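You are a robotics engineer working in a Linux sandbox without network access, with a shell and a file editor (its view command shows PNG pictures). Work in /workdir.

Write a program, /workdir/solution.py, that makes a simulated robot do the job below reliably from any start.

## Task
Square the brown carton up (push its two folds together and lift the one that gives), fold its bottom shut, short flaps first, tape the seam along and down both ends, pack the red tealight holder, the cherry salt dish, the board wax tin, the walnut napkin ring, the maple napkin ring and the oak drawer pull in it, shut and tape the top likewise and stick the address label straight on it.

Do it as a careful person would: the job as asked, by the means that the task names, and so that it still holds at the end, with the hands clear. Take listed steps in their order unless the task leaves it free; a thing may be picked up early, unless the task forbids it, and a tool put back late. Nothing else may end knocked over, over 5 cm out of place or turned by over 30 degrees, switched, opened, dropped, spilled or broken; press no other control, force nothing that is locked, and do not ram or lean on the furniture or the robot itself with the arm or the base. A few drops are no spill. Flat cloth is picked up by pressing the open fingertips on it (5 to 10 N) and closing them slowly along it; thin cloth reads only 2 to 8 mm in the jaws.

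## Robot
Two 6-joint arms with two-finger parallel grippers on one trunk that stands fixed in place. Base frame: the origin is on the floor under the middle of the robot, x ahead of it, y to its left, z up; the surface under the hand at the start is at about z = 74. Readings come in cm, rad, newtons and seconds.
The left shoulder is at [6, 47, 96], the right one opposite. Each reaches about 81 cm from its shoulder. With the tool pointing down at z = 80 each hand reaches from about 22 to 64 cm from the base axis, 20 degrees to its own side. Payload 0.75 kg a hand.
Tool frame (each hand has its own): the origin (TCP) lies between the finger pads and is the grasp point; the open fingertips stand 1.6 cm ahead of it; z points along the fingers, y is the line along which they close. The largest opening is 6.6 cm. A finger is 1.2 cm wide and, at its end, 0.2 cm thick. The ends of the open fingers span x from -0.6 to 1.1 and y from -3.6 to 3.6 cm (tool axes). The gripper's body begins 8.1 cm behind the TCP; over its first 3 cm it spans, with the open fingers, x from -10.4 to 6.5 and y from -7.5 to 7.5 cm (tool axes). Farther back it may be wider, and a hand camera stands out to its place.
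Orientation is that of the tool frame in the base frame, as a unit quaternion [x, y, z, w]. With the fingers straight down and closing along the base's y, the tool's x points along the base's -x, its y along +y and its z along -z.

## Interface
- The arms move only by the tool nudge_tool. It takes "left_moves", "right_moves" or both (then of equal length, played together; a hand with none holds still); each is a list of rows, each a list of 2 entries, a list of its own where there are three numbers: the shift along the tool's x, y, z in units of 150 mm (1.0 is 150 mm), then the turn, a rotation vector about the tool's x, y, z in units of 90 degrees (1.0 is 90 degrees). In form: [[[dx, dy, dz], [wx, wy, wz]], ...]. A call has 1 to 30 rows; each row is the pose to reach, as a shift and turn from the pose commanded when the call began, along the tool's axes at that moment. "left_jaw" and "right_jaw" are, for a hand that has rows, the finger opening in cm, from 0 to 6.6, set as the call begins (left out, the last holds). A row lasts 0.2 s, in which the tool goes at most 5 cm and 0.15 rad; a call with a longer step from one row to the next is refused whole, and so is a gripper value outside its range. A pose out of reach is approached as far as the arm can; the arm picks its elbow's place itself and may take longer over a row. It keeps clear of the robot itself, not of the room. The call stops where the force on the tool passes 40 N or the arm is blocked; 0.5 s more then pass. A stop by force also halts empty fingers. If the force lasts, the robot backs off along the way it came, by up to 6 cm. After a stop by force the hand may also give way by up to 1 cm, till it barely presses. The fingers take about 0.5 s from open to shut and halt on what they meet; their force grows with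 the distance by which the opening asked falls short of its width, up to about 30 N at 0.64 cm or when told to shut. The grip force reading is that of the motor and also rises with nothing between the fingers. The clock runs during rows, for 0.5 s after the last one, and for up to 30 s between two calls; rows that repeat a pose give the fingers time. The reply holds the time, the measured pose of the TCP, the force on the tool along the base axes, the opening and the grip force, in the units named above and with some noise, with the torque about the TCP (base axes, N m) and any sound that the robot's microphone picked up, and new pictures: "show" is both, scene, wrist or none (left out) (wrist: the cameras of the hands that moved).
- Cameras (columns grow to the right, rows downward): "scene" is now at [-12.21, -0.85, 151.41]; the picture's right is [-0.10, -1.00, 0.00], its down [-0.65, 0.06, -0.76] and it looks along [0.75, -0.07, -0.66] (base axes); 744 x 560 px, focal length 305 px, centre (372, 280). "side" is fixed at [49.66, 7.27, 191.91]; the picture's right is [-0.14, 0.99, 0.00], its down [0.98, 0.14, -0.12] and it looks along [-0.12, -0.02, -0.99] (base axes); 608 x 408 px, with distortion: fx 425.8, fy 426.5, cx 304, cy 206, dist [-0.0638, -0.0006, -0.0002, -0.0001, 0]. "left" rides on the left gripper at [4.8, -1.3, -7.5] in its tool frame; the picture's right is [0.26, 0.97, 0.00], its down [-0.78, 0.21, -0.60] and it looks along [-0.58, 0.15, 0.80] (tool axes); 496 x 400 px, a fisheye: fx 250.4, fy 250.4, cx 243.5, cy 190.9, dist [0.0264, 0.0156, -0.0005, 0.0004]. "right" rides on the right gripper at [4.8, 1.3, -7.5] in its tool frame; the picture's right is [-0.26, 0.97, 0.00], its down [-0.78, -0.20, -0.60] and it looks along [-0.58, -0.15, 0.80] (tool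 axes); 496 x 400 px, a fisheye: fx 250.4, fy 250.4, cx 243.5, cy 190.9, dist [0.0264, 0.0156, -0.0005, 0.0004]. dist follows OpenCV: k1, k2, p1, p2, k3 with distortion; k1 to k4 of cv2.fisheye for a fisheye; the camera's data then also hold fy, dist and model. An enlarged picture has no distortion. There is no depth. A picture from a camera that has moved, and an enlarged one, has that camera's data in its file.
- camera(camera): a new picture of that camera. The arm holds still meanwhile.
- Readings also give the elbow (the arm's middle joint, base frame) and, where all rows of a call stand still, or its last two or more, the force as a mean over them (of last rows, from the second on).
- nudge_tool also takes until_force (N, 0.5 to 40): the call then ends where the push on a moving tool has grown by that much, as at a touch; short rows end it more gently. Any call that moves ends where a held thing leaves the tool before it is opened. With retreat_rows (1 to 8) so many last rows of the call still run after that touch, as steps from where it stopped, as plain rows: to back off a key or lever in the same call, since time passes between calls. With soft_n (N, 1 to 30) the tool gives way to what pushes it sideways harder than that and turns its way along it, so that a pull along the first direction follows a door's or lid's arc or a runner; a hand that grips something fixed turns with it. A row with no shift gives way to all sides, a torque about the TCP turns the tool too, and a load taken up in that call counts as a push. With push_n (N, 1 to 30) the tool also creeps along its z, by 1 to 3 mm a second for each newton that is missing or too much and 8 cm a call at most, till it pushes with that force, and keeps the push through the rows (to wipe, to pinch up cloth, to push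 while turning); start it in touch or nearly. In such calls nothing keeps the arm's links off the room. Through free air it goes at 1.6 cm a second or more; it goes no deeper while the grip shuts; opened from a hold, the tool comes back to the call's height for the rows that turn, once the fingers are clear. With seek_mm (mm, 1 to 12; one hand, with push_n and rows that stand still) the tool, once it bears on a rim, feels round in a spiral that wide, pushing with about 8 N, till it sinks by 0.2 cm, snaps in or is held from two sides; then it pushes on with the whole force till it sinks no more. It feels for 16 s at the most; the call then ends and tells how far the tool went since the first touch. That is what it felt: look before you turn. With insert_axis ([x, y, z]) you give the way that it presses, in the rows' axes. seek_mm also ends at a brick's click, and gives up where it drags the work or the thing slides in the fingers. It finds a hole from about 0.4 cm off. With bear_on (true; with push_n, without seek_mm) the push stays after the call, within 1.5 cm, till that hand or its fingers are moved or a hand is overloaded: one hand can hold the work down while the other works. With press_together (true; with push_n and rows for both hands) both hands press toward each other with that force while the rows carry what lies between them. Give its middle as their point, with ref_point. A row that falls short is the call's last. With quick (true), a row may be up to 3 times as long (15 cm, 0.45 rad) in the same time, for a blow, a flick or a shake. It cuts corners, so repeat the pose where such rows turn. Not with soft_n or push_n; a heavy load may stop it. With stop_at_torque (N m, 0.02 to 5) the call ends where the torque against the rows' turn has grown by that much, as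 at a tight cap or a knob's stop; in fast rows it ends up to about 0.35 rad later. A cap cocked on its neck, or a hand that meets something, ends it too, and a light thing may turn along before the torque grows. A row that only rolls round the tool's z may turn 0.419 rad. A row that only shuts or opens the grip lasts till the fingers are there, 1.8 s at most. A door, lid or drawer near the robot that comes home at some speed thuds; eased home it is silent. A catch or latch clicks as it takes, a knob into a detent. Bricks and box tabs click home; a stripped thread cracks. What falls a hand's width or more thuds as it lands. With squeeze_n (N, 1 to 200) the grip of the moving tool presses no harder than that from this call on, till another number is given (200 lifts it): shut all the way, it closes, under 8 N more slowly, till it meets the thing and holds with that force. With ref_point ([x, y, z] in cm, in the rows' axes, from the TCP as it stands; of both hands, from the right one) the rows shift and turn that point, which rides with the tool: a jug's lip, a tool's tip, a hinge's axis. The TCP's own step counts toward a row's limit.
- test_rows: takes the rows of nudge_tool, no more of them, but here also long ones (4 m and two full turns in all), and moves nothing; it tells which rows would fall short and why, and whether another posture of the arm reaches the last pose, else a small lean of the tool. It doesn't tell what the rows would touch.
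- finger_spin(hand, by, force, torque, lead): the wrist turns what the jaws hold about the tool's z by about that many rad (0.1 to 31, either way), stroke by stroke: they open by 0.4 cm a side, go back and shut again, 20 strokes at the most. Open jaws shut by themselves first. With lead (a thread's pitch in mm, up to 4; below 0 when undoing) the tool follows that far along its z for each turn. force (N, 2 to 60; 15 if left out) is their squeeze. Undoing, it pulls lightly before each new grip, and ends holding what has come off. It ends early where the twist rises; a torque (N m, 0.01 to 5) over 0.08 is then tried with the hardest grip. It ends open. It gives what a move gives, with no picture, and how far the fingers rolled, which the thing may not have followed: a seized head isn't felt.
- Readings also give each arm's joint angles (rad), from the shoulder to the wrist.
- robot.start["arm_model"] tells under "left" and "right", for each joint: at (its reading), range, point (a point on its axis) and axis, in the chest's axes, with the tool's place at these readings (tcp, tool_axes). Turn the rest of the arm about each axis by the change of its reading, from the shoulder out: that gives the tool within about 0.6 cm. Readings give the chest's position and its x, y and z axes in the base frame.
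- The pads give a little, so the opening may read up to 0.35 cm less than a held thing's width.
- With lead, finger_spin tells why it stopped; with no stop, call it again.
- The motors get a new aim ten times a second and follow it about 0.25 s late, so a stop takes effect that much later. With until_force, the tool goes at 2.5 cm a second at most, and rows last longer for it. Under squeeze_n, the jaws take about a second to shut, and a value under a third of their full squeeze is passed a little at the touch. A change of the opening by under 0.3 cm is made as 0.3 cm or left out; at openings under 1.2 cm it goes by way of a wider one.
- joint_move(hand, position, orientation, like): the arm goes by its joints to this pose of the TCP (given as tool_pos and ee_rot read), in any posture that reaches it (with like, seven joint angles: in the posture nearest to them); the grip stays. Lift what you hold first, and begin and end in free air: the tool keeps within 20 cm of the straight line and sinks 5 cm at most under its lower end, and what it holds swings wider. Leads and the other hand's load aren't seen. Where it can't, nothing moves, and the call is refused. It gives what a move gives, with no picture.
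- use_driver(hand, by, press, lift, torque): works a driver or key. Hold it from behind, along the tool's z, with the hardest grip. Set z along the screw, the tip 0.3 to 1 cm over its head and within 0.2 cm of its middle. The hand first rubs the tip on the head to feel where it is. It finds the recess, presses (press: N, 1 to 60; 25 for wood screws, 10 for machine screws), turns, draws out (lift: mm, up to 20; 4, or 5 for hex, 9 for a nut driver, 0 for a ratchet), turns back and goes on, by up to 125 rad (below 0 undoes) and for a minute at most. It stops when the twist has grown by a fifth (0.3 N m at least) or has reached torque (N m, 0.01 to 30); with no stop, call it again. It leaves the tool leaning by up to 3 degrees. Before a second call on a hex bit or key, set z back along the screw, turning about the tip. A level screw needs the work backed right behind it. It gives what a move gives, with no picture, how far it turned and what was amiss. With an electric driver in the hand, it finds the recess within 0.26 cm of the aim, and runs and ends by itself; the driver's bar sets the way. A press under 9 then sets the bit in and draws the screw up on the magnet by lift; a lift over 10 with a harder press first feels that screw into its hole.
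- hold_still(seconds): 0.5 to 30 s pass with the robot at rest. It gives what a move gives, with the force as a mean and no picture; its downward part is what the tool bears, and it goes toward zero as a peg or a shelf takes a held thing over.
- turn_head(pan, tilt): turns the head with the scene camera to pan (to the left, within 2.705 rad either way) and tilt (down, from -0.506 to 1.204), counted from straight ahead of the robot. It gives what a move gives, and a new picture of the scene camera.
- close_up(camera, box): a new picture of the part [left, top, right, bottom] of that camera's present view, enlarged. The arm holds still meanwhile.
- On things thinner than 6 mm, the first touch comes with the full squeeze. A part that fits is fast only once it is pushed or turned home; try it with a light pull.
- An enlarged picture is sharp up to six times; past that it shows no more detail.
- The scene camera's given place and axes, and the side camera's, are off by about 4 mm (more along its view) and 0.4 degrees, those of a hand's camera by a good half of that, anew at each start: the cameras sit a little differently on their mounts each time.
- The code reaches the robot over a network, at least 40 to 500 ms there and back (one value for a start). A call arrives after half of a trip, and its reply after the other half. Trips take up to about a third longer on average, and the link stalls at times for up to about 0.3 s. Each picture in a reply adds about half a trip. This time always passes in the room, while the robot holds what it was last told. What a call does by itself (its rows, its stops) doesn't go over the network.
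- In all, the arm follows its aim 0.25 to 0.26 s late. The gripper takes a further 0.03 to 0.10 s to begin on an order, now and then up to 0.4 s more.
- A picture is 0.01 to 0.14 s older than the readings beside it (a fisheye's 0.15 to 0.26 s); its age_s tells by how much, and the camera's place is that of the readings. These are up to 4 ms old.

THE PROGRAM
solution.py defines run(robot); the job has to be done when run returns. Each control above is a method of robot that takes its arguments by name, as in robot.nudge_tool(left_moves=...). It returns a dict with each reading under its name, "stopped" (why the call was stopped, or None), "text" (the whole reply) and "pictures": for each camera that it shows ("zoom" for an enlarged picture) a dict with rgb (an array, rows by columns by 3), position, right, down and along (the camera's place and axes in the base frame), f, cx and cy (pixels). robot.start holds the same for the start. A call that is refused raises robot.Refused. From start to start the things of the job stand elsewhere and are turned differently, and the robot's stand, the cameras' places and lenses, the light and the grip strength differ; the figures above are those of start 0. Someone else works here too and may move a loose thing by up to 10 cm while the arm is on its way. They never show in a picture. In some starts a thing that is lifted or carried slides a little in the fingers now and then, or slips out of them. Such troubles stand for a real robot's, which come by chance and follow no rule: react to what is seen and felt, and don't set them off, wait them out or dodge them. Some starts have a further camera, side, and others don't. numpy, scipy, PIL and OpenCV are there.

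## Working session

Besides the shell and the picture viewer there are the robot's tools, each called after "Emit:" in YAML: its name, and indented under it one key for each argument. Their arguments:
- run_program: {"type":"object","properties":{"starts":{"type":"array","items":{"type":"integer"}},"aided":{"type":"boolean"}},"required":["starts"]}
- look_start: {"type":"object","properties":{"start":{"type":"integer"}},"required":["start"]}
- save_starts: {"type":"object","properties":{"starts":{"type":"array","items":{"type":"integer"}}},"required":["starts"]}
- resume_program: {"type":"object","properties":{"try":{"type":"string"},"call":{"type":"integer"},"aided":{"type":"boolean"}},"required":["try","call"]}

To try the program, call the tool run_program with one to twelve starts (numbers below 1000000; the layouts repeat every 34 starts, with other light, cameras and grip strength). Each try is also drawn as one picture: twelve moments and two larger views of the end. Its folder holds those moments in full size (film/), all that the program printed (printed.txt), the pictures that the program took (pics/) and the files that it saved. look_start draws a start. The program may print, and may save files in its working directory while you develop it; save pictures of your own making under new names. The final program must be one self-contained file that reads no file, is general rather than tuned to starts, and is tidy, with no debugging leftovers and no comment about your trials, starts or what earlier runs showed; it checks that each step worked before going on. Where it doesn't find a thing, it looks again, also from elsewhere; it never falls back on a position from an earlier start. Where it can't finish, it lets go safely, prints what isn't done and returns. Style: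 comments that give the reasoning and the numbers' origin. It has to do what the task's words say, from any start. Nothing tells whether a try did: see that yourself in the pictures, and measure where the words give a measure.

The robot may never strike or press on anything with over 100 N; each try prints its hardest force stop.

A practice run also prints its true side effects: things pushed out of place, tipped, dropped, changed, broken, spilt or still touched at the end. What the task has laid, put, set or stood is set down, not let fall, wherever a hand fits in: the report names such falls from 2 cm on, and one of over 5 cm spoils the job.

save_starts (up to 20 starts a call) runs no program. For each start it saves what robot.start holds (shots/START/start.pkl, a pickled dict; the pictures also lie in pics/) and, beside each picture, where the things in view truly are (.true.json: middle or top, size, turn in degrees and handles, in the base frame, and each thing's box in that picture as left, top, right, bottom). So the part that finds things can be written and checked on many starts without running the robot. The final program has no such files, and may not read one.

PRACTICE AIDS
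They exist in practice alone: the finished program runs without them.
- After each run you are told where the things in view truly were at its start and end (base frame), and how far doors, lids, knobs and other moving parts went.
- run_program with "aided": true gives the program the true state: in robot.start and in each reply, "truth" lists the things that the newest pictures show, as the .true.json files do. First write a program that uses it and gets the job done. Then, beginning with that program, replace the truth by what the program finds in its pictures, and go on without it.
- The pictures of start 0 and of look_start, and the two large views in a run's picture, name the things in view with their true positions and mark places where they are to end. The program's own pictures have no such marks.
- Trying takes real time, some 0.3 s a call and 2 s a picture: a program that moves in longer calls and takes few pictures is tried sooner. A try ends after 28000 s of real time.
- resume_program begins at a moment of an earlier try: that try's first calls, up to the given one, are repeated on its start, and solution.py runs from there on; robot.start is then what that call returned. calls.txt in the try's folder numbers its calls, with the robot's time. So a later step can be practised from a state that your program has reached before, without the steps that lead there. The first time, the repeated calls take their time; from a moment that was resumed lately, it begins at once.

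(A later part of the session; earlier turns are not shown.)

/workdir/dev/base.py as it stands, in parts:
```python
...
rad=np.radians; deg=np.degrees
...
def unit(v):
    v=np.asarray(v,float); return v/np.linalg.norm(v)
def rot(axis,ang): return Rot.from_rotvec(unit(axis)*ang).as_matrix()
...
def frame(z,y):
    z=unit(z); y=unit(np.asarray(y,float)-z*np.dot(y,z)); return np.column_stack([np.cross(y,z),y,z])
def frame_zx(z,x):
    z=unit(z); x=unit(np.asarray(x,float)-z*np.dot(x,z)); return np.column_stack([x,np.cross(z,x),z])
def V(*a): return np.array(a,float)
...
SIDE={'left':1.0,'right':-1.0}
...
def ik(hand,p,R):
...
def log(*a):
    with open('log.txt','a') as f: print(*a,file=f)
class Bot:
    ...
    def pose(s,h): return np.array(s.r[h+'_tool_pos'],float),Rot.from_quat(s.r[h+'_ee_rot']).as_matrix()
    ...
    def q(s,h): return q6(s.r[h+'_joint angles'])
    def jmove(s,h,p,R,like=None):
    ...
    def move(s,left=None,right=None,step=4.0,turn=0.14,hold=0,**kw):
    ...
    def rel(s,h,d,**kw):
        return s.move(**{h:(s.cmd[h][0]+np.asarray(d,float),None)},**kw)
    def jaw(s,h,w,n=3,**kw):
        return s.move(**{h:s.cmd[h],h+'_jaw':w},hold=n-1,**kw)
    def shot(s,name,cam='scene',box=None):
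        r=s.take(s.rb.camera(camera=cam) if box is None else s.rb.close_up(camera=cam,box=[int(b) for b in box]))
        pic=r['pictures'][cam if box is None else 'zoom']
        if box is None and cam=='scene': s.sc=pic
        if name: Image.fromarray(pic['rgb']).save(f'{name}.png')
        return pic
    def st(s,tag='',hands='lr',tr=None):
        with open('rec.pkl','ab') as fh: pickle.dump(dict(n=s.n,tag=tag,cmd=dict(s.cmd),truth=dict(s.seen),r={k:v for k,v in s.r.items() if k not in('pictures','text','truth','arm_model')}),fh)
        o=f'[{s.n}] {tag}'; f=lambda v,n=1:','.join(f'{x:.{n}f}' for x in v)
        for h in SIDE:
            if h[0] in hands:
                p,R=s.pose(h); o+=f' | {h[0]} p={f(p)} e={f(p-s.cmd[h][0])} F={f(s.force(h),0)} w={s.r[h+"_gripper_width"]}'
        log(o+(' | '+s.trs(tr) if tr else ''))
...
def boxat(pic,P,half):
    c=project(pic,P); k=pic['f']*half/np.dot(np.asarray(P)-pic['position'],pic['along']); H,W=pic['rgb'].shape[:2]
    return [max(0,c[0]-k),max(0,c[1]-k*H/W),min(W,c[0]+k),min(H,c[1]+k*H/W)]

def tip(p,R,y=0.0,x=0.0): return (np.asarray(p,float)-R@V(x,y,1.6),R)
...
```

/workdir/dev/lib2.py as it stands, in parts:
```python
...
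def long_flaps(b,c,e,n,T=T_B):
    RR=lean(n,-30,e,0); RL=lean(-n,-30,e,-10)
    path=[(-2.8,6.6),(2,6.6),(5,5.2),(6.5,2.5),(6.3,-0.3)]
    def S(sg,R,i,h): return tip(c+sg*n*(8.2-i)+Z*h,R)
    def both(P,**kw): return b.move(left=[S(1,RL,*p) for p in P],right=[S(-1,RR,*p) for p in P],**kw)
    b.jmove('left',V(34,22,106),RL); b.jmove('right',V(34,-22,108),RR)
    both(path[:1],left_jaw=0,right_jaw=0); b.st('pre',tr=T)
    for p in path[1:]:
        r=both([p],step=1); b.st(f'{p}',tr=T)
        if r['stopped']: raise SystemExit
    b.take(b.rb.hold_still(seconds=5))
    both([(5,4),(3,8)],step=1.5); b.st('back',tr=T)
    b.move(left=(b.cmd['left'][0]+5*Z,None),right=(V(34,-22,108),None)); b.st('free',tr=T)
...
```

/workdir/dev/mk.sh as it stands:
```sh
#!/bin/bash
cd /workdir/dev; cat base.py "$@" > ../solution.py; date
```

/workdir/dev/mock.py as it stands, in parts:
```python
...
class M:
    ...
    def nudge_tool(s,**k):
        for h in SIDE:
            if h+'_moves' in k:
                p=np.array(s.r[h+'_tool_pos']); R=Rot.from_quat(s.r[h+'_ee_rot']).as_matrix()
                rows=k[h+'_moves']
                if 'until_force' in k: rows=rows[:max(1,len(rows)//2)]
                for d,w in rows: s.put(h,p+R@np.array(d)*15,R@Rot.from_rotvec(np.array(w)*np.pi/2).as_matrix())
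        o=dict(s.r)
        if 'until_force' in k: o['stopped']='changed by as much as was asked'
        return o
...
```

```bash
cd /workdir/dev; cat > lib3.py <<'E'
def roller_true(b):
    g=b.seen['red tape gun']; C=V(*g['centre']); H=V(*g['handles'][0]); u=unit(C-H)
    R=b.pose('right')[1]; w=R@b.Gt[:,2]; w=unit(w-u*(w@u))
    a=rot(w,rad(10.25))@u; d=np.cross(w,a)
    return C+14*a+5.1*d,a
def grab_gun(b):
    g=b.seen['red tape gun']; ya=rad(g['yaw']); a=V(np.cos(ya),np.sin(ya),0); d=np.cross(a,Z)
    H=V(*g['handles'][0]); be=rad(37); Rg=frame(a*np.sin(be)-Z*np.cos(be),-d)
    P=H+3.1*a-0.7*Z
    b.jmove('right',P+18*Z,Rg)
    b.move(right=[(P+8*Z,Rg)],right_jaw=5)
    b.move(right=[(P-0.4*Z,Rg)],step=2,until_force=10)
    b.jaw('right',0,n=6); b.st('gripped','r')
    p0,R0=b.pose('right'); b.gun_home=(p0,R0)
    b.Gt=R0.T@np.column_stack([a,d,-Z]); b.T=R0.T@(V(*g['centre'])+14*a+5.1*d-p0)
    b.rel('right',20*Z,step=2)
def gp(b,c,p,e):
    p=rad(p); a=e*np.cos(p)-Z*np.sin(p); d=-e*np.sin(p)-Z*np.cos(p); R=np.column_stack([a,d,np.cross(a,d)])@b.Gt.T
    return (c-R@b.T,R)
def recal(b):
    p,R=b.pose('right'); T=R.T@(roller_true(b)[0]-p); log('  T',b.T,'->',T); b.T=T
def gst(b,tag,c,e,n,hands='lr'):
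    r,a=roller_true(b); cc,e2,n2=upb(b); r=r-cc
    b.st(f'{tag} roller {r@e2:.1f},{r@n2:.1f},{r[2]:.1f} p {deg(np.arctan2(-a[2],a@e2)):.0f}',hands,tr='bB fB')
def upb(b):
    c=b.seen['brown carton']; a=rad(c['yaw']); e=V(np.cos(a),np.sin(a),0)
    if e[0]<0: e=-e
    n=np.cross(Z,e)
    return V(*c['centre'])+8.2*n+5.2*Z,e,n
def hold2(b,c,e,n,at=-5):
    t=rad(48); RH=frame_zx(-Z*np.cos(t)-n*np.sin(t),e)
    b.jmove('left',tip(c+at*e+14*Z+6*n,RH)[0],RH)
    b.move(left=tip(c+at*e+8*Z-3.5*n,RH),left_jaw=0); b.st('above','l',tr='bB fB')
    b.move(left=[tip(c+at*e+4*Z-3.8*n,RH),tip(c+at*e+1.5*Z-2.5*n,RH),tip(c+at*e-0.2*Z-1.8*n,RH)],step=1); b.st('hold','l',tr='bB fB')
    return RH
E
cat > e14.py <<'E'
def run(robot):
    b=Bot(robot)
    b.shot(None); b.shot(None,'side')
    c,e,n=upb(b); bx=boxat(b.sc,c,22); log(c,e)
    grab_gun(b)
    b.jmove('right',*gp(b,c+16*e-14*n+6*Z,80,e),like=V(0.5,0.08,1.99,1.25,0.58,0.89)); recal(b)
    RH=hold2(b,c,e,n)
    b.move(right=[gp(b,c+16*e+4*Z,95,e),gp(b,c+15*e-5*Z,100,e)],step=2); recal(b); gst(b,'pre',c,e,n)
    b.move(right=gp(b,c+15*e-5*Z,100,e)); 
    sd=b.shot(None,'side'); sb=boxat(sd,c+3*e,22)
    b.move(right=gp(b,c+11*e-5*Z,100,e),step=0.5); gst(b,'wall',c,e,n)
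    b.shot('g0','side',sb)
    b.move(right=gp(b,c+11*e-0.5*Z,100,e),step=0.7); gst(b,'up',c,e,n)
    b.move(right=[gp(b,c+11*e+0.6*Z,95,e),gp(b,c+10*e+1.0*Z,85,e),gp(b,c+8*e+1.0*Z,75,e)],step=0.7,turn=0.07); gst(b,'over',c,e,n)
    b.move(right=[gp(b,c+3*e+0.9*Z,70,e)],step=1); gst(b,'top',c,e,n)
    b.shot('g1','side',sb); b.shot('g2','scene',bx)
    b.move(left=[tip(c-5*e+2*Z,RH),tip(c-2*e+2*Z+6*n,RH),tip(c-2*e-0.2*Z+6*n,RH)],step=2); gst(b,'left aside',c,e,n)
    b.move(right=[gp(b,c-9*e+0.9*Z,60,e)],step=1); gst(b,'top',c,e,n)
    b.shot('g3','side',sb); b.shot('g4','scene',bx)
E
./mk.sh lib2.py lib3.py e14.py; python3 mock.py 39 29
```

```text
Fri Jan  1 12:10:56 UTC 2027
mock ABORT [38.67 -2.6  92.3 ] [ 0.93 -0.37  0.  ]
  stopped: TOUCH
[6] gripped | r p=36.7,-28.7,80.8 e=0.0,0.0,0.0 F=3,2,1 w=0.0
  T [-13.84  -3.4   15.36] -> [-37.78  -0.5   33.23]
[10] above | l p=33.2,-2.9,101.4 e=0.0,-0.0,0.0 F=-2,3,-2 w=0.0 | C [35.6, -10.2, 87.1] yaw -22 tilt 90 bB=50 fB=52
  JUMP left row 5 of 10 [ 0.84  0.52  1.34  0.88  1.05 -3.05] [ 0.83  0.52  1.36 -2.25 -1.04  0.06]
```

```bash
cd /workdir/dev; python3 - <<'E'
s=open('lib3.py').read()
s=s.replace("t=rad(48); RH=frame_zx(-Z*np.cos(t)-n*np.sin(t),e)","t=rad(48); hd=-n*np.cos(rad(30))+e*np.sin(rad(30)); RH=frame_zx(-Z*np.cos(t)+hd*np.sin(t),-hd)")
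s=s.replace("log('  T',b.T,'->',T); b.T=T","log('  T',b.T,'->',T)\n    if np.linalg.norm(T-b.T)<5: b.T=T")
open('lib3.py','w').write(s)
E
./mk.sh lib2.py lib3.py e14.py; python3 mock.py 39 29
```

```text
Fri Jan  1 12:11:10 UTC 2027
mock ABORT 50 fB=52
[19] top roller 24.0,-14.1,-22.9 p 12 | l p=33.2,-1.2,93.2 e=0.0,0.0,0.0 F=-2,3,-2 w=0.0 | r p=36.5,-6.0,113.4 e=0.0,0.0,-0.0 F=3,2,1 w=0.0 | C [35.6, -10.2, 87.1] yaw -22 tilt 90 bB=50 fB=52
[22] left aside roller 24.0,-14.1,-22.9 p 12 | l p=38.9,4.9,93.2 e=0.0,0.0,0.0 F=-2,3,-2 w=0.0 | r p=36.5,-6.0,113.4 e=0.0,0.0,-0.0 F=3,2,1 w=0.0 | C [35.6, -10.2, 87.1] yaw -22 tilt 90 bB=50 fB=52
  JUMP right row 5 of 16 [ 1.09 -0.07  1.72 -0.31  0.54  3.02] [ 1.12 -0.08  1.72  2.77 -0.55 -0.06]
```

```bash
cd /workdir/dev; cat > /tmp/ikp.py <<'E'
import sys; sys.path.insert(0,'/workdir/dev')
from base import *
def show(c,psi,be=37,top=92.3,path=None):
    e=V(np.cos(rad(psi)),np.sin(rad(psi)),0); c=V(c[0],c[1],top)
    Rg=frame(V(np.sin(rad(be)),0,-np.cos(rad(be))),Y); Gt=Rg.T@np.column_stack([X,-Y,-Z]); T=Rg.T@V(19.5,-3.4,0.9)
    for x,z,p in path or [(16,4,95),(12.5,-5,100),(12.5,0,100),(10,1.2,85),(3,1.2,70),(-3,1.2,65),(-10,1.2,55),(-12.5,0,40),(-12.5,-5,35),(-13,-5,50)]:
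        pp=rad(p); a=e*np.cos(pp)-Z*np.sin(pp); d=-e*np.sin(pp)-Z*np.cos(pp); R=np.column_stack([a,d,np.cross(a,d)])@Gt.T
        P=c+x*e+z*Z-R@T
        print((x,z,p),P,*ik('right',P,R))
if __name__=='__main__':
    show((38.7,-2.6),-22); print(); show((38.7,-2.6),-22,top=84.4); print(); show((42,-6),-10); print(); show((42,-6),-10,top=84.4)
E
python3 /tmp/ikp.py
```

```text
(16, 4, 95) [ 58.59  -9.66 115.43]
(12.5, -5, 100) [ 56.87  -8.97 105.91] [0.45 0.6  0.95 0.8  1.03 2.26] [ 0.45  0.6   0.95 -2.34 -1.03 -0.88]
(12.5, 0, 100) [ 56.87  -8.97 110.91] [0.45 0.63 0.73 0.73 1.17 2.41] [ 0.45  0.63  0.73 -2.41 -1.17 -0.73]
(10, 1.2, 85) [ 49.87  -6.14 113.22] [0.62 0.34 1.14 0.52 0.87 2.36] [ 0.62  0.34  1.14 -2.62 -0.87 -0.78]
(3, 1.2, 70) [ 38.6   -1.59 112.99] [ 0.95  0.12  1.48 -0.03  0.57  2.75]
(-3, 1.2, 65) [ 31.47   1.29 112.61] [ 1.18  0.08  1.55  2.68 -0.58  0.03]
(-10, 1.2, 55) [ 21.98   5.13 111.42] [ 1.48  0.15  1.54 -0.94  0.77 -2.69] [ 1.48  0.15  1.54  2.2  -0.77  0.45]
(-12.5, 0, 40) [ 15.62   7.69 107.44] [ 1.68  0.3   1.53 -1.26  0.97 -2.5 ] [ 1.68  0.3   1.53  1.88 -0.97  0.64]
(-12.5, -5, 35) [ 14.45   8.17 101.27] [ 1.72  0.41  1.61 -1.42  1.   -2.32] [ 1.72  0.41  1.61  1.72 -1.    0.82]
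(-13, -5, 50) [ 17.78   6.82 104.42] [ 1.6   0.26  1.64 -1.22  0.81 -2.37] [ 1.6   0.26  1.64  1.92 -0.81  0.77]

(16, 4, 95) [ 58.59  -9.66 107.53] [0.44 0.63 0.84 0.73 1.06 2.27] [ 0.44  0.63  0.84 -2.41 -1.06 -0.87]
(12.5, -5, 100) [56.87 -8.97 98.01] [0.45 0.64 1.16 0.93 0.88 2.04] [ 0.45  0.64  1.16 -2.21 -0.88 -1.1 ]
(12.5, 0, 100) [ 56.87  -8.97 103.01] [0.45 0.61 1.04 0.84 0.97 2.18] [ 0.45  0.61  1.04 -2.3  -0.97 -0.96]
(10, 1.2, 85) [ 49.87  -6.14 105.32] [0.62 0.35 1.39 0.68 0.66 2.15] [ 0.62  0.35  1.39 -2.46 -0.66 -0.99]
(3, 1.2, 70) [ 38.6   -1.59 105.09] [ 0.95  0.16  1.7  -0.05  0.32  2.77]
(-3, 1.2, 65) [ 31.47   1.29 104.71] [ 1.18  0.13  1.76 -0.74  0.37 -2.8 ] [ 1.18  0.13  1.76  2.4  -0.37  0.34]
(-10, 1.2, 55) [ 21.98   5.13 103.52] [ 1.48  0.21  1.73 -1.19  0.65 -2.36] [ 1.48  0.21  1.73  1.95 -0.65  0.78]
(-12.5, 0, 40) [15.62  7.69 99.54] [ 1.68  0.4   1.66 -1.43  0.92 -2.23] [ 1.68  0.4   1.66  1.72 -0.92  0.92]
(-12.5, -5, 35) [14.45  8.17 93.37] [ 1.72  0.55  1.68 -1.56  0.98 -2.07] [ 1.72  0.55  1.68  1.58 -0.98  1.07]
(-13, -5, 50) [17.78  6.82 96.52] [ 1.6   0.37  1.76 -1.45  0.75 -2.05] [ 1.6   0.37  1.76  1.69 -0.75  1.09]

(16, 4, 95) [ 62.92  -8.78 115.43]
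(12.5, -5, 100) [ 61.1   -8.45 105.91]
(12.5, 0, 100) [ 61.1   -8.45 110.91]
(10, 1.2, 85) [ 53.67  -7.14 113.22] [0.51 0.56 0.78 0.69 1.17 2.14] [ 0.51  0.56  0.78 -2.45 -1.17 -1.  ]
(3, 1.2, 70) [ 41.69  -5.03 112.99] [0.75 0.12 1.48 0.52 0.68 2.06] [ 0.75  0.12  1.48 -2.62 -0.68 -1.08]
(-3, 1.2, 65) [ 34.12  -3.7  112.61] [ 0.95 -0.03  1.69  0.24  0.51  2.33] [ 0.95 -0.03  1.69 -2.9  -0.51 -0.81]
(-10, 1.2, 55) [ 24.04  -1.92 111.42] [ 1.3  -0.13  1.87  2.48 -0.45  0.05]
(-12.5, 0, 40) [ 17.29  -0.73 107.44] [ 1.59 -0.06  2.01 -1.4   0.66 -2.44] [ 1.59 -0.06  2.01  1.74 -0.66  0.71]
(-12.5, -5, 35) [ 16.04  -0.51 101.27] [ 1.65  0.07  2.12 -1.71  0.75 -2.1 ] [ 1.65  0.07  2.12  1.43 -0.75  1.04]
(-13, -5, 50) [ 19.57  -1.13 104.42] [ 1.47 -0.05  2.06 -1.36  0.47 -2.36] [ 1.47 -0.05  2.06  1.78 -0.47  0.79]

(16, 4, 95) [ 62.92  -8.78 107.53]
(12.5, -5, 100) [61.1  -8.45 98.01] [0.39 1.07 0.33 0.85 1.33 2.19] [ 0.39  1.07  0.33 -2.29 -1.33 -0.95]
(12.5, 0, 100) [ 61.1   -8.45 103.01]
(10, 1.2, 85) [ 53.67  -7.14 105.32] [0.51 0.52 1.1  0.8  0.96 1.92] [ 0.51  0.52  1.1  -2.34 -0.96 -1.22]
(3, 1.2, 70) [ 41.69  -5.03 105.09] [0.75 0.16 1.69 0.76 0.48 1.78] [ 0.75  0.16  1.69 -2.38 -0.48 -1.36]
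(-3, 1.2, 65) [ 34.12  -3.7  104.71] [0.95 0.03 1.89 0.46 0.26 2.09] [ 0.95  0.03  1.89 -2.68 -0.26 -1.05]
(-10, 1.2, 55) [ 24.04  -1.92 103.52] [ 1.3  -0.05  2.06 -1.24  0.29 -2.47] [ 1.3  -0.05  2.06  1.9  -0.29  0.67]
(-12.5, 0, 40) [17.29 -0.73 99.54] [ 1.59  0.08  2.14 -1.76  0.66 -1.99] [ 1.59  0.08  2.14  1.38 -0.66  1.15]
(-12.5, -5, 35) [16.04 -0.51 93.37] [ 1.65  0.26  2.19 -1.97  0.82 -1.73] [ 1.65  0.26  2.19  1.17 -0.82  1.41]
(-13, -5, 50) [19.57 -1.13 96.52] [ 1.47  0.1   2.18 -1.9   0.49 -1.76] [ 1.47  0.1   2.18  1.25 -0.49  1.39]
```

```bash
cd /workdir/dev; python3 - <<'E'
s=open('lib3.py').read()
s=s.replace("be=rad(37); Rg=frame(a*np.sin(be)-Z*np.cos(be),-d)","be=rad(25); Rg=frame(a*np.sin(be)-Z*np.cos(be),d)")
s=s.replace("b.jmove('right',P+18*Z,Rg)","b.jmove('right',P+26*Z,Rg); log(b.q('right'))")
s=s.replace("b.rel('right',20*Z,step=2)","b.rel('right',26*Z,step=2)")
open('lib3.py','w').write(s)
s=open('e14.py').read()
s=s.replace("like=V(0.5,0.08,1.99,1.25,0.58,0.89))","like=V(0.5,0.08,1.99,0.8,0.8,-0.8))")
s=s.replace("gp(b,c+16*e-14*n+6*Z,80,e)","gp(b,c+12*e-16*n+2*Z,80,e)")
s=s.replace("[gp(b,c+16*e+4*Z,95,e),","[gp(b,c+16*e-12*n+0*Z,90,e),gp(b,c+16*e-2*Z,95,e),")
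open('e14.py','w').write(s)
E
sed -i 's/(be)),Y); Gt/(be)),-Y); Gt/; s/be=37/be=25/' /tmp/ikp.py; python3 /tmp/ikp.py | head -22; ./mk.sh lib2.py lib3.py e14.py; python3 mock.py 39 29; head -5 /tmp/mock/log.txt
```

```text
(16, 4, 95) [ 58.59  -9.66 115.43] [0.41 0.57 0.8  0.89 1.02 2.24] [ 0.41  0.57  0.8  -2.25 -1.02 -0.9 ]
(12.5, -5, 100) [ 56.87  -8.97 105.91] [0.43 0.53 1.2  1.13 0.85 1.94] [ 0.43  0.53  1.2  -2.01 -0.85 -1.2 ]
(12.5, 0, 100) [ 56.87  -8.97 110.91] [0.43 0.51 1.06 1.02 0.92 2.12] [ 0.43  0.51  1.06 -2.12 -0.92 -1.02]
(10, 1.2, 85) [ 49.87  -6.14 113.22] [0.59 0.27 1.35 0.9  0.66 2.  ] [ 0.59  0.27  1.35 -2.24 -0.66 -1.14]
(3, 1.2, 70) [ 38.6   -1.59 112.99] [0.91 0.07 1.66 0.41 0.28 2.32] [ 0.91  0.07  1.66 -2.73 -0.28 -0.82]
(-3, 1.2, 65) [ 31.47   1.29 112.61] [ 1.13  0.03  1.73 -0.56  0.25 -3.02] [ 1.13  0.03  1.73  2.58 -0.25  0.12]
(-10, 1.2, 55) [ 21.98   5.13 111.42] [ 1.45  0.08  1.73 -1.27  0.51 -2.37] [ 1.45  0.08  1.73  1.87 -0.51  0.77]
(-12.5, 0, 40) [ 15.62   7.69 107.44] [ 1.65  0.22  1.72 -1.56  0.77 -2.23] [ 1.65  0.22  1.72  1.58 -0.77  0.91]
(-12.5, -5, 35) [ 14.45   8.17 101.27] [ 1.69  0.35  1.79 -1.75  0.85 -2.04] [ 1.69  0.35  1.79  1.39 -0.85  1.11]
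(-13, -5, 50) [ 17.78   6.82 104.42] [ 1.57  0.21  1.82 -1.63  0.64 -1.99] [ 1.57  0.21  1.82  1.51 -0.64  1.15]

(16, 4, 95) [ 58.59  -9.66 107.53] [0.41 0.55 1.1  1.06 0.86 1.95] [ 0.41  0.55  1.1  -2.08 -0.86 -1.19]
(12.5, -5, 100) [56.87 -8.97 98.01] [0.43 0.6  1.34 1.33 0.77 1.66] [ 0.43  0.6   1.34 -1.81 -0.77 -1.48]
(12.5, 0, 100) [ 56.87  -8.97 103.01] [0.43 0.55 1.26 1.2  0.81 1.84] [ 0.43  0.55  1.26 -1.94 -0.81 -1.3 ]
(10, 1.2, 85) [ 49.87  -6.14 105.32] [0.59 0.32 1.55 1.22 0.54 1.62] [ 0.59  0.32  1.55 -1.92 -0.54 -1.52]
(3, 1.2, 70) [ 38.6   -1.59 105.09] [0.91 0.14 1.84 1.53 0.11 1.19] [ 0.91  0.14  1.84 -1.61 -0.11 -1.96]
(-3, 1.2, 65) [ 31.47   1.29 104.71] [ 1.13  0.11  1.91 -1.9   0.14 -1.66] [ 1.13  0.11  1.91  1.24 -0.14  1.49]
(-10, 1.2, 55) [ 21.98   5.13 103.52] [ 1.45  0.17  1.89 -1.74  0.49 -1.85] [ 1.45  0.17  1.89  1.41 -0.49  1.3 ]
(-12.5, 0, 40) [15.62  7.69 99.54] [ 1.65  0.35  1.83 -1.8   0.79 -1.9 ] [ 1.65  0.35  1.83  1.35 -0.79  1.24]
(-12.5, -5, 35) [14.45  8.17 93.37] [ 1.69  0.51  1.84 -1.92  0.9  -1.77] [ 1.69  0.51  1.84  1.22 -0.9   1.37]
(-13, -5, 50) [17.78  6.82 96.52] [ 1.57  0.35  1.91 -1.93  0.68 -1.62] [ 1.57  0.35  1.91  1.21 -0.68  1.53]

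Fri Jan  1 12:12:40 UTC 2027
mock ok
[38.67 -2.6  92.3 ] [ 0.93 -0.37  0.  ]
[ 0.69 -0.21  2.   -0.32  1.04 -2.34]
  stopped: TOUCH
[6] gripped | r p=36.7,-28.7,80.8 e=0.0,0.0,0.0 F=3,2,1 w=0.0
  T [16.73  3.4  12.15] -> [40.07 -4.13 25.09]
```

Emit:
resume_program:
  try: "039_start27"
  call: 75
  aided: true

```text
start 27: the program crashed; ended at 178 s after 2 calls; force stops 0; side effects: none; picture: runs/040_start27/film.png
truly, at the start (base frame, cm): brown carton middle [37.0, 18.4, 74.2], turned -89.0 degrees; red tealight holder middle [51.9, 47.2, 76.9], turned -100.0 degrees; brown carton inside top [32.6, 18.3, 82.3], turned -89.0 degrees; cherry salt dish middle [33.2, 41.6, 76.7], turned -100.0 degrees; board wax tin middle [50.4, 38.6, 76.3], turned -100.0 degrees; walnut napkin ring middle [34.8, 50.3, 76.7], turned -100.0 degrees; maple napkin ring middle [41.8, 40.1, 76.7], turned -100.0 degrees; oak drawer pull middle [43.4, 48.7, 76.9], turned -100.0 degrees; address label middle [49.7, -41.0, 81.5], turned -90.0 degrees; brown carton back bottom flap middle [28.3, 2.2, 75.1], turned to 0.0 degrees (shut 90.0, open 0.0); brown carton back wall middle [37.4, 2.4, 75.1], turned to 178.0 degrees (shut 90.0, open 0.0); brown carton back top flap middle [46.5, 2.6, 75.1], turned to 0.0 degrees (shut 90.0, open 0.0); brown carton front bottom flap middle [27.9, 18.2, 74.2], turned to 0.0 degrees (shut 90.0, open 0.0); brown carton left bottom flap middle [28.2, 21.2, 74.8], turned to 0.0 degrees (shut 90.0, open 0.0); brown carton left wall middle [37.0, 21.4, 74.8], turned to 2.0 degrees (shut 90.0, open 0.0); brown carton front top flap middle [46.2, 18.6, 74.2], turned to 0.0 degrees (shut 90.0, open 0.0)
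truly, at the end (base frame, cm): brown carton middle [35.6, -10.2, 87.1], turned -22.0 degrees; red tealight holder middle [51.9, 47.2, 76.9], turned -100.0 degrees; brown carton inside top [38.7, -2.6, 91.6], turned -22.0 degrees; cherry salt dish middle [33.2, 41.6, 76.7], turned -100.0 degrees; board wax tin middle [50.4, 38.6, 76.3], turned -100.0 degrees; walnut napkin ring middle [34.8, 50.3, 76.7], turned -100.0 degrees; maple napkin ring middle [41.8, 40.1, 76.7], turned -100.0 degrees; oak drawer pull middle [43.4, 48.7, 76.9], turned -100.0 degrees; address label middle [49.7, -41.0, 81.5], turned -90.0 degrees; brown carton back bottom flap middle [40.5, 2.1, 94.8], turned to 50.0 degrees (shut 90.0, open 0.0); brown carton front bottom flap middle [36.8, -7.2, 94.7], turned to 52.2 degrees (shut 90.0, open 0.0); brown carton right bottom flap middle [45.2, -5.3, 91.8], turned to 89.8 degrees (shut 90.0, open 0.0); brown carton left bottom flap middle [32.0, 0.2, 92.0], turned to 87.9 degrees (shut 90.0, open 0.0); brown carton back wall middle [41.7, 5.0, 87.1], turned to 89.6 degrees (shut 90.0, open 0.0); brown carton right wall middle [49.0, -6.8, 87.1], turned to 90.4 degrees (shut 90.0, open 0.0); brown carton left wall middle [28.3, 1.7, 87.1], turned to 90.4 degrees (shut 90.0, open 0.0)
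truly, parts that move: brown carton back bottom flap turns from 90 (shut) to 0 (open) degrees: 0 at the start, -1.3 to 87.4 on the way, 50 at the end; brown carton back wall turns from 90 (shut) to 0 (open) degrees: 178 at the start, 89.6 to 178 on the way, 89.6 at the end; brown carton back top flap turns from 90 (shut) to 0 (open) degrees: 0 at the start, 0 to 0 on the way, 0 at the end; brown carton front bottom flap turns from 90 (shut) to 0 (open) degrees: 0 at the start, 0 to 90.4 on the way, 52.2 at the end; brown carton left bottom flap turns from 90 (shut) to 0 (open) degrees: 0 at the start, 0 to 149.7 on the way, 87.9 at the end; brown carton left wall turns from 90 (shut) to 0 (open) degrees: 2 at the start, 2 to 90.4 on the way, 90.4 at the end; brown carton front top flap turns from 90 (shut) to 0 (open) degrees: 0 at the start, 0 to 0 on the way, 0 at the end; brown carton right bottom flap turns from 90 (shut) to 0 (open) degrees: -0 at the start, -0 to 150.5 on the way, 89.8 at the end
Traceback (most recent call last):
  File "solution.py", line 261, in run
    grab_gun(b)
    ~~~~~~~~^^^
  File "solution.py", line 227, in grab_gun
    g=b.seen['red tape gun']; ya=rad(g['yaw']); a=V(np.cos(ya),np.sin(ya),0); d=np.cross(a,Z)
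      ~~~~~~^^^^^^^^^^^^^^^^
KeyError: 'red tape gun'
```

```bash
cd /workdir/dev; python3 - <<'E'
s=open('e14.py').read()
s=s.replace("    grab_gun(b)\n","    b.seen.setdefault('red tape gun',dict(centre=[43,-27,76.9],yaw=0,handles=[[33.6,-28.7,76.9]]))\n    b.move(left=(V(36,20,108),None),right=(V(34,-24,108),None))\n    grab_gun(b)\n")
open('e14.py','w').write(s)
s=open('lib3.py').read()
s=s.replace("def recal(b):\n","def recal(b):\n    b.shot(None)\n")
open('lib3.py','w').write(s)
E
./mk.sh lib2.py lib3.py e14.py; python3 mock.py 39 29
```

```text
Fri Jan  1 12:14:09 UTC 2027
mock ok
```

Emit:
resume_program:
  try: "039_start27"
  call: 75
  aided: true

```text
start 27: the program ran to its end; ended at 228 s after 28 calls; force stops 0; side effects: carton front bottom is still touched; carton back bottom is still touched; picture: runs/041_start27/film.png
truly, at the start (base frame, cm): brown carton middle [37.0, 18.4, 74.2], turned -89.0 degrees; red tealight holder middle [51.9, 47.2, 76.9], turned -100.0 degrees; brown carton inside top [32.6, 18.3, 82.3], turned -89.0 degrees; cherry salt dish middle [33.2, 41.6, 76.7], turned -100.0 degrees; board wax tin middle [50.4, 38.6, 76.3], turned -100.0 degrees; walnut napkin ring middle [34.8, 50.3, 76.7], turned -100.0 degrees; maple napkin ring middle [41.8, 40.1, 76.7], turned -100.0 degrees; oak drawer pull middle [43.4, 48.7, 76.9], turned -100.0 degrees; address label middle [49.7, -41.0, 81.5], turned -90.0 degrees; brown carton back bottom flap middle [28.3, 2.2, 75.1], turned to 0.0 degrees (shut 90.0, open 0.0); brown carton back wall middle [37.4, 2.4, 75.1], turned to 178.0 degrees (shut 90.0, open 0.0); brown carton back top flap middle [46.5, 2.6, 75.1], turned to 0.0 degrees (shut 90.0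, open 0.0); brown carton front bottom flap middle [27.9, 18.2, 74.2], turned to 0.0 degrees (shut 90.0, open 0.0); brown carton left bottom flap middle [28.2, 21.2, 74.8], turned to 0.0 degrees (shut 90.0, open 0.0); brown carton left wall middle [37.0, 21.4, 74.8], turned to 2.0 degrees (shut 90.0, open 0.0); brown carton front top flap middle [46.2, 18.6, 74.2], turned to 0.0 degrees (shut 90.0, open 0.0)
truly, at the end (base frame, cm): brown carton middle [39.7, -3.5, 90.2], turned -25.0 degrees; red tealight holder middle [51.9, 47.2, 76.9], turned -100.0 degrees; brown carton inside top [43.6, 4.6, 92.6], turned -25.0 degrees; cherry salt dish middle [33.2, 41.6, 76.7], turned -100.0 degrees; board wax tin middle [50.4, 38.6, 76.3], turned -100.0 degrees; walnut napkin ring middle [34.8, 50.3, 76.7], turned -100.0 degrees; maple napkin ring middle [41.8, 40.1, 76.7], turned -100.0 degrees; oak drawer pull middle [43.4, 48.7, 76.9], turned -100.0 degrees; address label middle [49.7, -41.0, 81.5], turned -90.0 degrees; brown carton front bottom flap middle [41.9, 1.2, 94.1], turned to 90.3 degrees (shut 90.0, open 0.0); brown carton left bottom flap middle [36.9, 8.0, 92.7], turned to 90.0 degrees (shut 90.0, open 0.0); brown carton back bottom flap middle [45.0, 9.2, 93.5], turned to 68.3 degrees (shut 90.0, open 0.0); brown carton left wall middle [32.7, 8.6, 88.2], turned to 92.3 degrees (shut 90.0, open 0.0); brown carton right bottom flap middle [49.6, 1.6, 92.8], turned to 90.0 degrees (shut 90.0, open 0.0); brown carton back wall middle [45.9, 11.1, 86.2], turned to 87.7 degrees (shut 90.0, open 0.0); brown carton right wall middle [52.9, -1.0, 88.2], turned to 92.3 degrees (shut 90.0, open 0.0)
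truly, parts that move: brown carton back bottom flap turns from 90 (shut) to 0 (open) degrees: 0 at the start, 0 to 71.8 on the way, 68.3 at the end; brown carton back wall turns from 90 (shut) to 0 (open) degrees: 178 at the start, 87.7 to 178 on the way, 87.7 at the end; brown carton back top flap turns from 90 (shut) to 0 (open) degrees: 0 at the start, 0 to 0 on the way, 0 at the end; brown carton front bottom flap turns from 90 (shut) to 0 (open) degrees: 0 at the start, 0 to 90.3 on the way, 90.3 at the end; brown carton left bottom flap turns from 90 (shut) to 0 (open) degrees: 0 at the start, 0 to 90 on the way, 90 at the end; brown carton left wall turns from 90 (shut) to 0 (open) degrees: 2 at the start, 2 to 92.3 on the way, 92.3 at the end; brown carton front top flap turns from 90 (shut) to 0 (open) degrees: 0 at the start, 0 to 2.1 on the way, 2.1 at the end; brown carton right bottom flap turns from 90 (shut) to 0 (open) degrees: 89.8 at the start, 89.8 to 90 on the way, 90 at the end
```

```bash
cd /workdir; dev/L; python3 dev/util.py 3 600 'g*.png'
```

```text
runs/041_start27
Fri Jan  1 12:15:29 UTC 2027
[38.67 -2.6  92.3 ] [ 0.93 -0.37  0.  ]
[ 0.69 -0.21  2.   -0.31  1.04 -2.33]
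  stopped: row 3 (right hand): TOUCH
[7] gripped | r p=36.8,-28.6,80.4 e=-0.0,-0.1,0.0 F=0,-0,-0 w=0.0
  T [16.8   3.37 11.72] -> [39.35 -4.59 25.11]
[12] above | l p=32.2,-2.4,100.3 e=-0.4,0.4,-1.1 F=-2,4,-1 w=0.0 | C [35.6, -10.2, 87.1] yaw -22 tilt 90 bB=50 fB=52
[13] hold | l p=32.4,-2.0,94.0 e=-0.8,-0.8,0.8 F=-0,-4,8 w=0.0 | C [36.0, -8.2, 87.1] yaw -23 tilt 90 bB=70 fB=82
  T [16.8   3.37 11.72] -> [36.58 -8.89  5.97]
[15] pre roller 24.6,-15.6,-22.9 p 12 | l p=32.4,-1.9,93.9 e=-0.8,-0.7,0.7 F=1,-3,9 w=0.0 | r p=57.7,-14.0,106.0 e=-0.0,0.1,-0.6 F=1,-0,1 w=0.0 | C [36.1, -8.1, 87.1] yaw -23 tilt 91 bB=70 fB=84
[18] wall roller 24.8,-15.9,-22.9 p 12 | l p=32.5,-1.9,93.8 e=-0.7,-0.7,0.6 F=-0,-3,8 w=0.0 | r p=54.3,-12.5,104.4 e=0.3,0.1,-2.1 F=6,3,-0 w=0.0 | C [36.1, -8.0, 87.1] yaw -23 tilt 91 bB=71 fB=84
[20] up roller 24.8,-15.9,-22.9 p 12 | l p=32.5,-1.9,93.8 e=-0.7,-0.6,0.6 F=-0,-3,8 w=0.0 | r p=54.3,-12.5,108.4 e=0.3,0.1,-2.7 F=0,0,-2 w=0.0 | C [36.1, -8.0, 87.1] yaw -23 tilt 91 bB=71 fB=85
[21] over roller 24.8,-15.9,-22.9 p 12 | l p=32.5,-1.9,93.7 e=-0.7,-0.6,0.5 F=0,-3,8 w=0.0 | r p=43.4,-7.9,112.1 e=0.3,0.2,-1.6 F=4,2,1 w=0.0 | C [36.1, -8.0, 87.1] yaw -23 tilt 91 bB=72 fB=86
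[22] top roller 24.8,-16.0,-22.9 p 12 | l p=32.5,-1.8,93.7 e=-0.7,-0.6,0.5 F=-0,-2,7 w=0.0 | r p=37.0,-5.3,111.9 e=0.2,0.3,-1.4 F=3,4,1 w=0.0 | C [36.1, -7.9, 87.1] yaw -23 tilt 91 bB=72 fB=86
[25] left aside roller 23.7,-20.6,-26.1 p 12 | l p=38.3,4.0,95.0 e=-0.6,-0.9,1.8 F=-3,0,16 w=0.0 | r p=37.0,-5.4,111.9 e=0.2,0.2,-1.4 F=3,3,1 w=0.0 | C [39.7, -3.5, 90.3] yaw -25 tilt 104 bB=68 fB=90
[26] top roller 23.6,-20.5,-26.0 p 12 | l p=38.3,4.0,94.9 e=-0.6,-0.9,1.7 F=-2,-0,18 w=0.0 | r p=22.5,0.1,111.7 e=0.1,-0.0,-0.7 F=0,-1,0 w=0.0 | C [39.7, -3.5, 90.2] yaw -25 tilt 104 bB=68 fB=90
5
```

View /tmp/m.png

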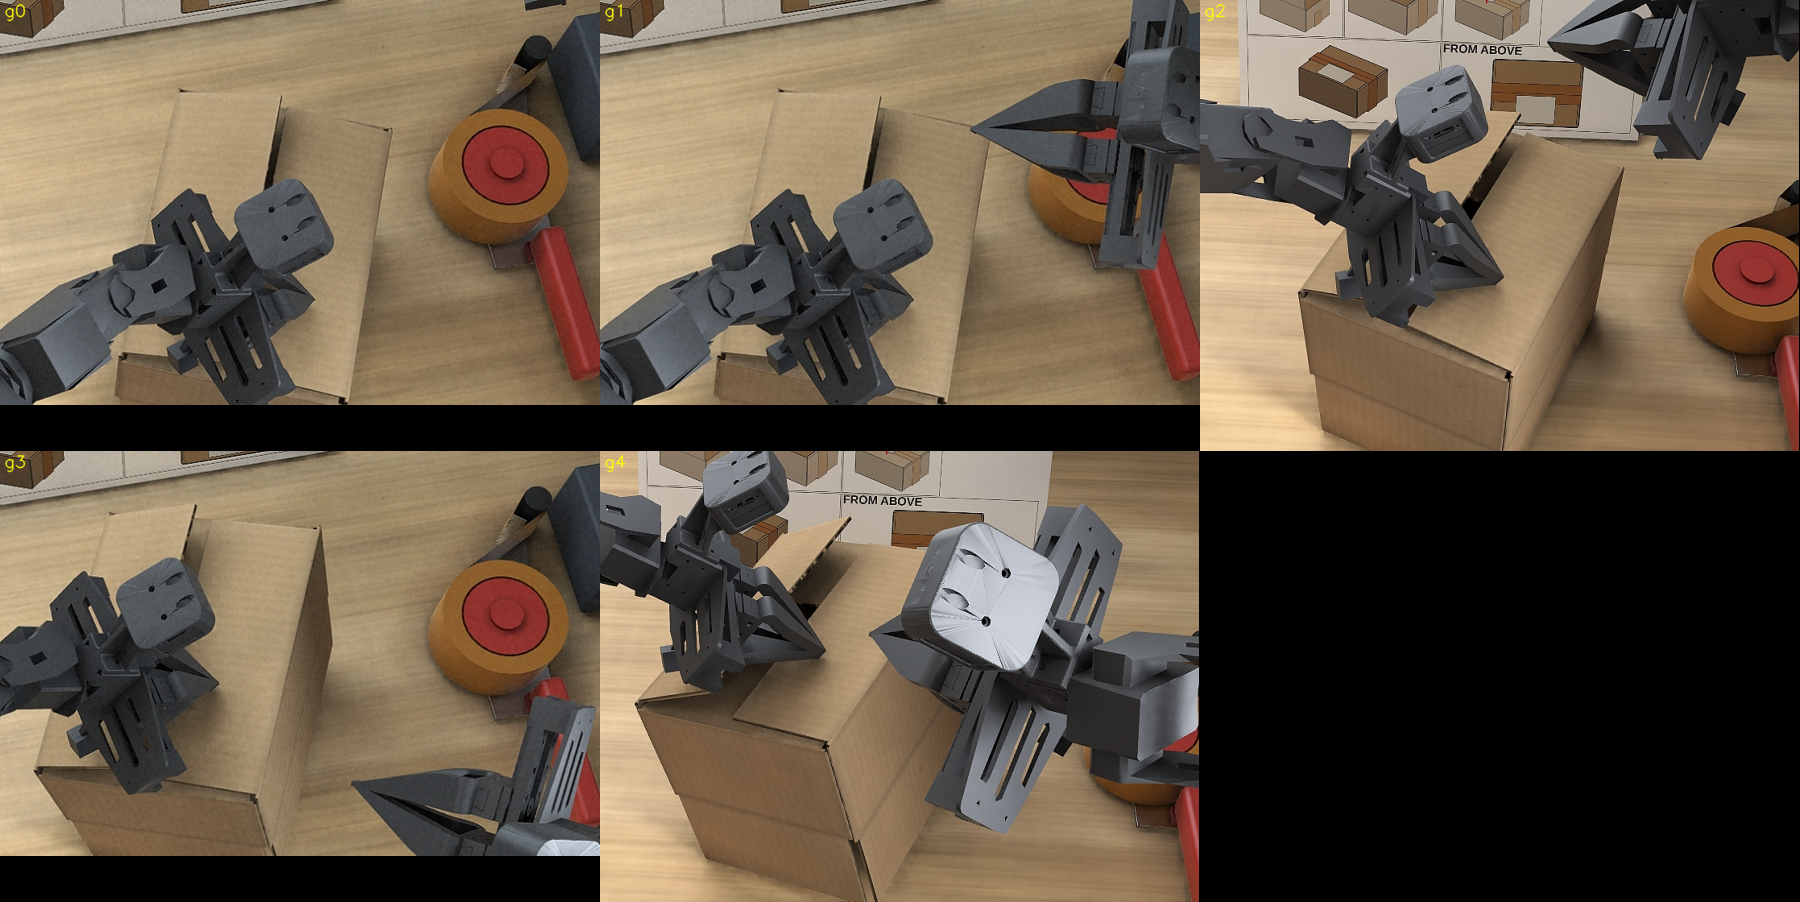

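```bash
cd /workdir/dev
python3 - <<'E'
s=open('lib3.py').read()
s=s.replace("b.move(right=[(P-0.4*Z,Rg)],step=2,until_force=10)","b.move(right=[(P+0.0*Z,Rg)],step=2)")
s=s.replace("b.st('gripped','r')","b.st('gripped','r')\n    if b.r['right_gripper_width']<1.5: raise SystemExit")
s=s[:s.index('def hold2')]+'''def hold2(b,c,e,n,at=-6.5):
    t=rad(40); RH=frame(-Z*np.cos(t)+e*np.sin(t),n)
    b.jmove('left',tip(c+at*e+14*Z+6*n,RH)[0],RH)
    b.move(left=tip(c+at*e+8*Z,RH),left_jaw=6.6); b.st('above','l',tr='bB fB')
    b.move(left=tip(c+at*e+0.0*Z,RH),step=1); b.st('hold','l',tr='bB fB')
    return RH
'''
open('lib3.py','w').write(s)
s=open('e14.py').read()
i=s.index("    b.move(left=[tip(c-5*e+2*Z,RH)")
s=s[:i]
open('e14.py','w').write(s)
E
./mk.sh lib2.py lib3.py e14.py; sed -i "s/raise SystemExit$/raise SystemExit/" mock.py; python3 - <<'E'
s=open('/workdir/dev/mock.py').read()
s=s.replace("        o=dict(s.r)\n","        for h in SIDE:\n            if h+'_jaw' in k: s.r[h+'_gripper_width']=max(k[h+'_jaw'],2.2)\n        o=dict(s.r)\n")
open('/workdir/dev/mock.py','w').write(s)
E
python3 mock.py 39 29
```

```text
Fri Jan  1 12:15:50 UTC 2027
mock ok
```

Emit:
resume_program:
  try: "039_start27"
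  call: 75
  aided: true

```text
start 27: the program ran to its end; ended at 190 s after 7 calls; force stops 1, the hardest at 53 N; side effects: none; picture: runs/042_start27/film.png
truly, at the start (base frame, cm): brown carton middle [37.0, 18.4, 74.2], turned -89.0 degrees; red tealight holder middle [51.9, 47.2, 76.9], turned -100.0 degrees; brown carton inside top [32.6, 18.3, 82.3], turned -89.0 degrees; cherry salt dish middle [33.2, 41.6, 76.7], turned -100.0 degrees; board wax tin middle [50.4, 38.6, 76.3], turned -100.0 degrees; walnut napkin ring middle [34.8, 50.3, 76.7], turned -100.0 degrees; maple napkin ring middle [41.8, 40.1, 76.7], turned -100.0 degrees; oak drawer pull middle [43.4, 48.7, 76.9], turned -100.0 degrees; address label middle [49.7, -41.0, 81.5], turned -90.0 degrees; brown carton back bottom flap middle [28.3, 2.2, 75.1], turned to 0.0 degrees (shut 90.0, open 0.0); brown carton back wall middle [37.4, 2.4, 75.1], turned to 178.0 degrees (shut 90.0, open 0.0); brown carton back top flap middle [46.5, 2.6, 75.1], turned to 0.0 degrees (shut 90.0, open 0.0); brown carton front bottom flap middle [27.9, 18.2, 74.2], turned to 0.0 degrees (shut 90.0, open 0.0); brown carton left bottom flap middle [28.2, 21.2, 74.8], turned to 0.0 degrees (shut 90.0, open 0.0); brown carton left wall middle [37.0, 21.4, 74.8], turned to 2.0 degrees (shut 90.0, open 0.0); brown carton front top flap middle [46.2, 18.6, 74.2], turned to 0.0 degrees (shut 90.0, open 0.0)
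truly, at the end (base frame, cm): brown carton middle [35.6, -10.2, 87.1], turned -22.0 degrees; red tealight holder middle [51.9, 47.2, 76.9], turned -100.0 degrees; brown carton inside top [38.7, -2.6, 91.6], turned -22.0 degrees; cherry salt dish middle [33.2, 41.6, 76.7], turned -100.0 degrees; board wax tin middle [50.4, 38.6, 76.3], turned -100.0 degrees; walnut napkin ring middle [34.8, 50.3, 76.7], turned -100.0 degrees; maple napkin ring middle [41.8, 40.1, 76.7], turned -100.0 degrees; oak drawer pull middle [43.4, 48.7, 76.9], turned -100.0 degrees; address label middle [49.7, -41.0, 81.5], turned -90.0 degrees; red tape gun middle [44.7, -26.1, 76.9], turned -1.0 degrees; label feeder middle [53.0, -41.0, 77.7], turned -90.0 degrees; brown carton front top flap middle [35.6, -10.0, 78.0], turned to 2.1 degrees (shut 90.0, open 0.0); brown carton back bottom flap middle [40.5, 2.1, 94.8], turned to 50.0 degrees (shut 90.0, open 0.0); brown carton right top flap middle [48.9, -6.8, 78.4], turned to -0.0 degrees (shut 90.0, open 0.0); brown carton right wall middle [49.0, -6.8, 87.1], turned to 90.4 degrees (shut 90.0, open 0.0); brown carton left bottom flap middle [32.0, 0.2, 92.0], turned to 87.9 degrees (shut 90.0, open 0.0)
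truly, parts that move: brown carton back bottom flap turns from 90 (shut) to 0 (open) degrees: 0 at the start, 0 to 50 on the way, 50 at the end; brown carton back wall turns from 90 (shut) to 0 (open) degrees: 178 at the start, 89.6 to 178 on the way, 89.6 at the end; brown carton back top flap turns from 90 (shut) to 0 (open) degrees: 0 at the start, 0 to 0 on the way, 0 at the end; brown carton front bottom flap turns from 90 (shut) to 0 (open) degrees: 0 at the start, 0 to 52.2 on the way, 52.2 at the end; brown carton left bottom flap turns from 90 (shut) to 0 (open) degrees: 0 at the start, 0 to 87.9 on the way, 87.9 at the end; brown carton left wall turns from 90 (shut) to 0 (open) degrees: 2 at the start, 2 to 90.4 on the way, 90.4 at the end; brown carton front top flap turns from 90 (shut) to 0 (open) degrees: 0 at the start, 0 to 2.1 on the way, 2.1 at the end; brown carton right bottom flap turns from 90 (shut) to 0 (open) degrees: 89.8 at the start, 89.8 to 89.8 on the way, 89.8 at the end
```

```bash
cd /workdir; dev/L; python3 dev/util.py 3 600 'g*.png'
```

```text
runs/042_start27
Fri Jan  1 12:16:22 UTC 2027
[38.67 -2.6  92.3 ] [ 0.93 -0.37  0.  ]
[ 0.69 -0.21  2.   -0.31  1.04 -2.33]
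  stopped: row 4 (right hand): passed its limit at 53 N (the readings are from after the stop)
[7] gripped | r p=37.9,-27.9,80.2 e=-0.0,0.0,0.0 F=2,0,0 w=0.0Traceback (most recent call last):
  File "/workdir/dev/util.py", line 24, in <module>
    montage(fs,cols=cols,w=w); print(len(fs))
    ~~~~~~~^^^^^^^^^^^^^^^^^^
  File "/workdir/dev/util.py", line 19, in montage
    cv2.imwrite(out,np.vstack([np.hstack(ims[i:i+cols]) for i in range(0,len(ims),cols)]))
                    ~~~~~~~~~^^^^^^^^^^^^^^^^^^^^^^^^^^^^^^^^^^^^^^^^^^^^^^^^^^^^^^^^^^^^
    return _nx.concatenate(arrs, 0, dtype=dtype, casting=casting)
           ~~~~~~~~~~~~~~~^^^^^^^^^^^^^^^^^^^^^^^^^^^^^^^^^^^^^^^
ValueError: need at least one array to concatenate
```

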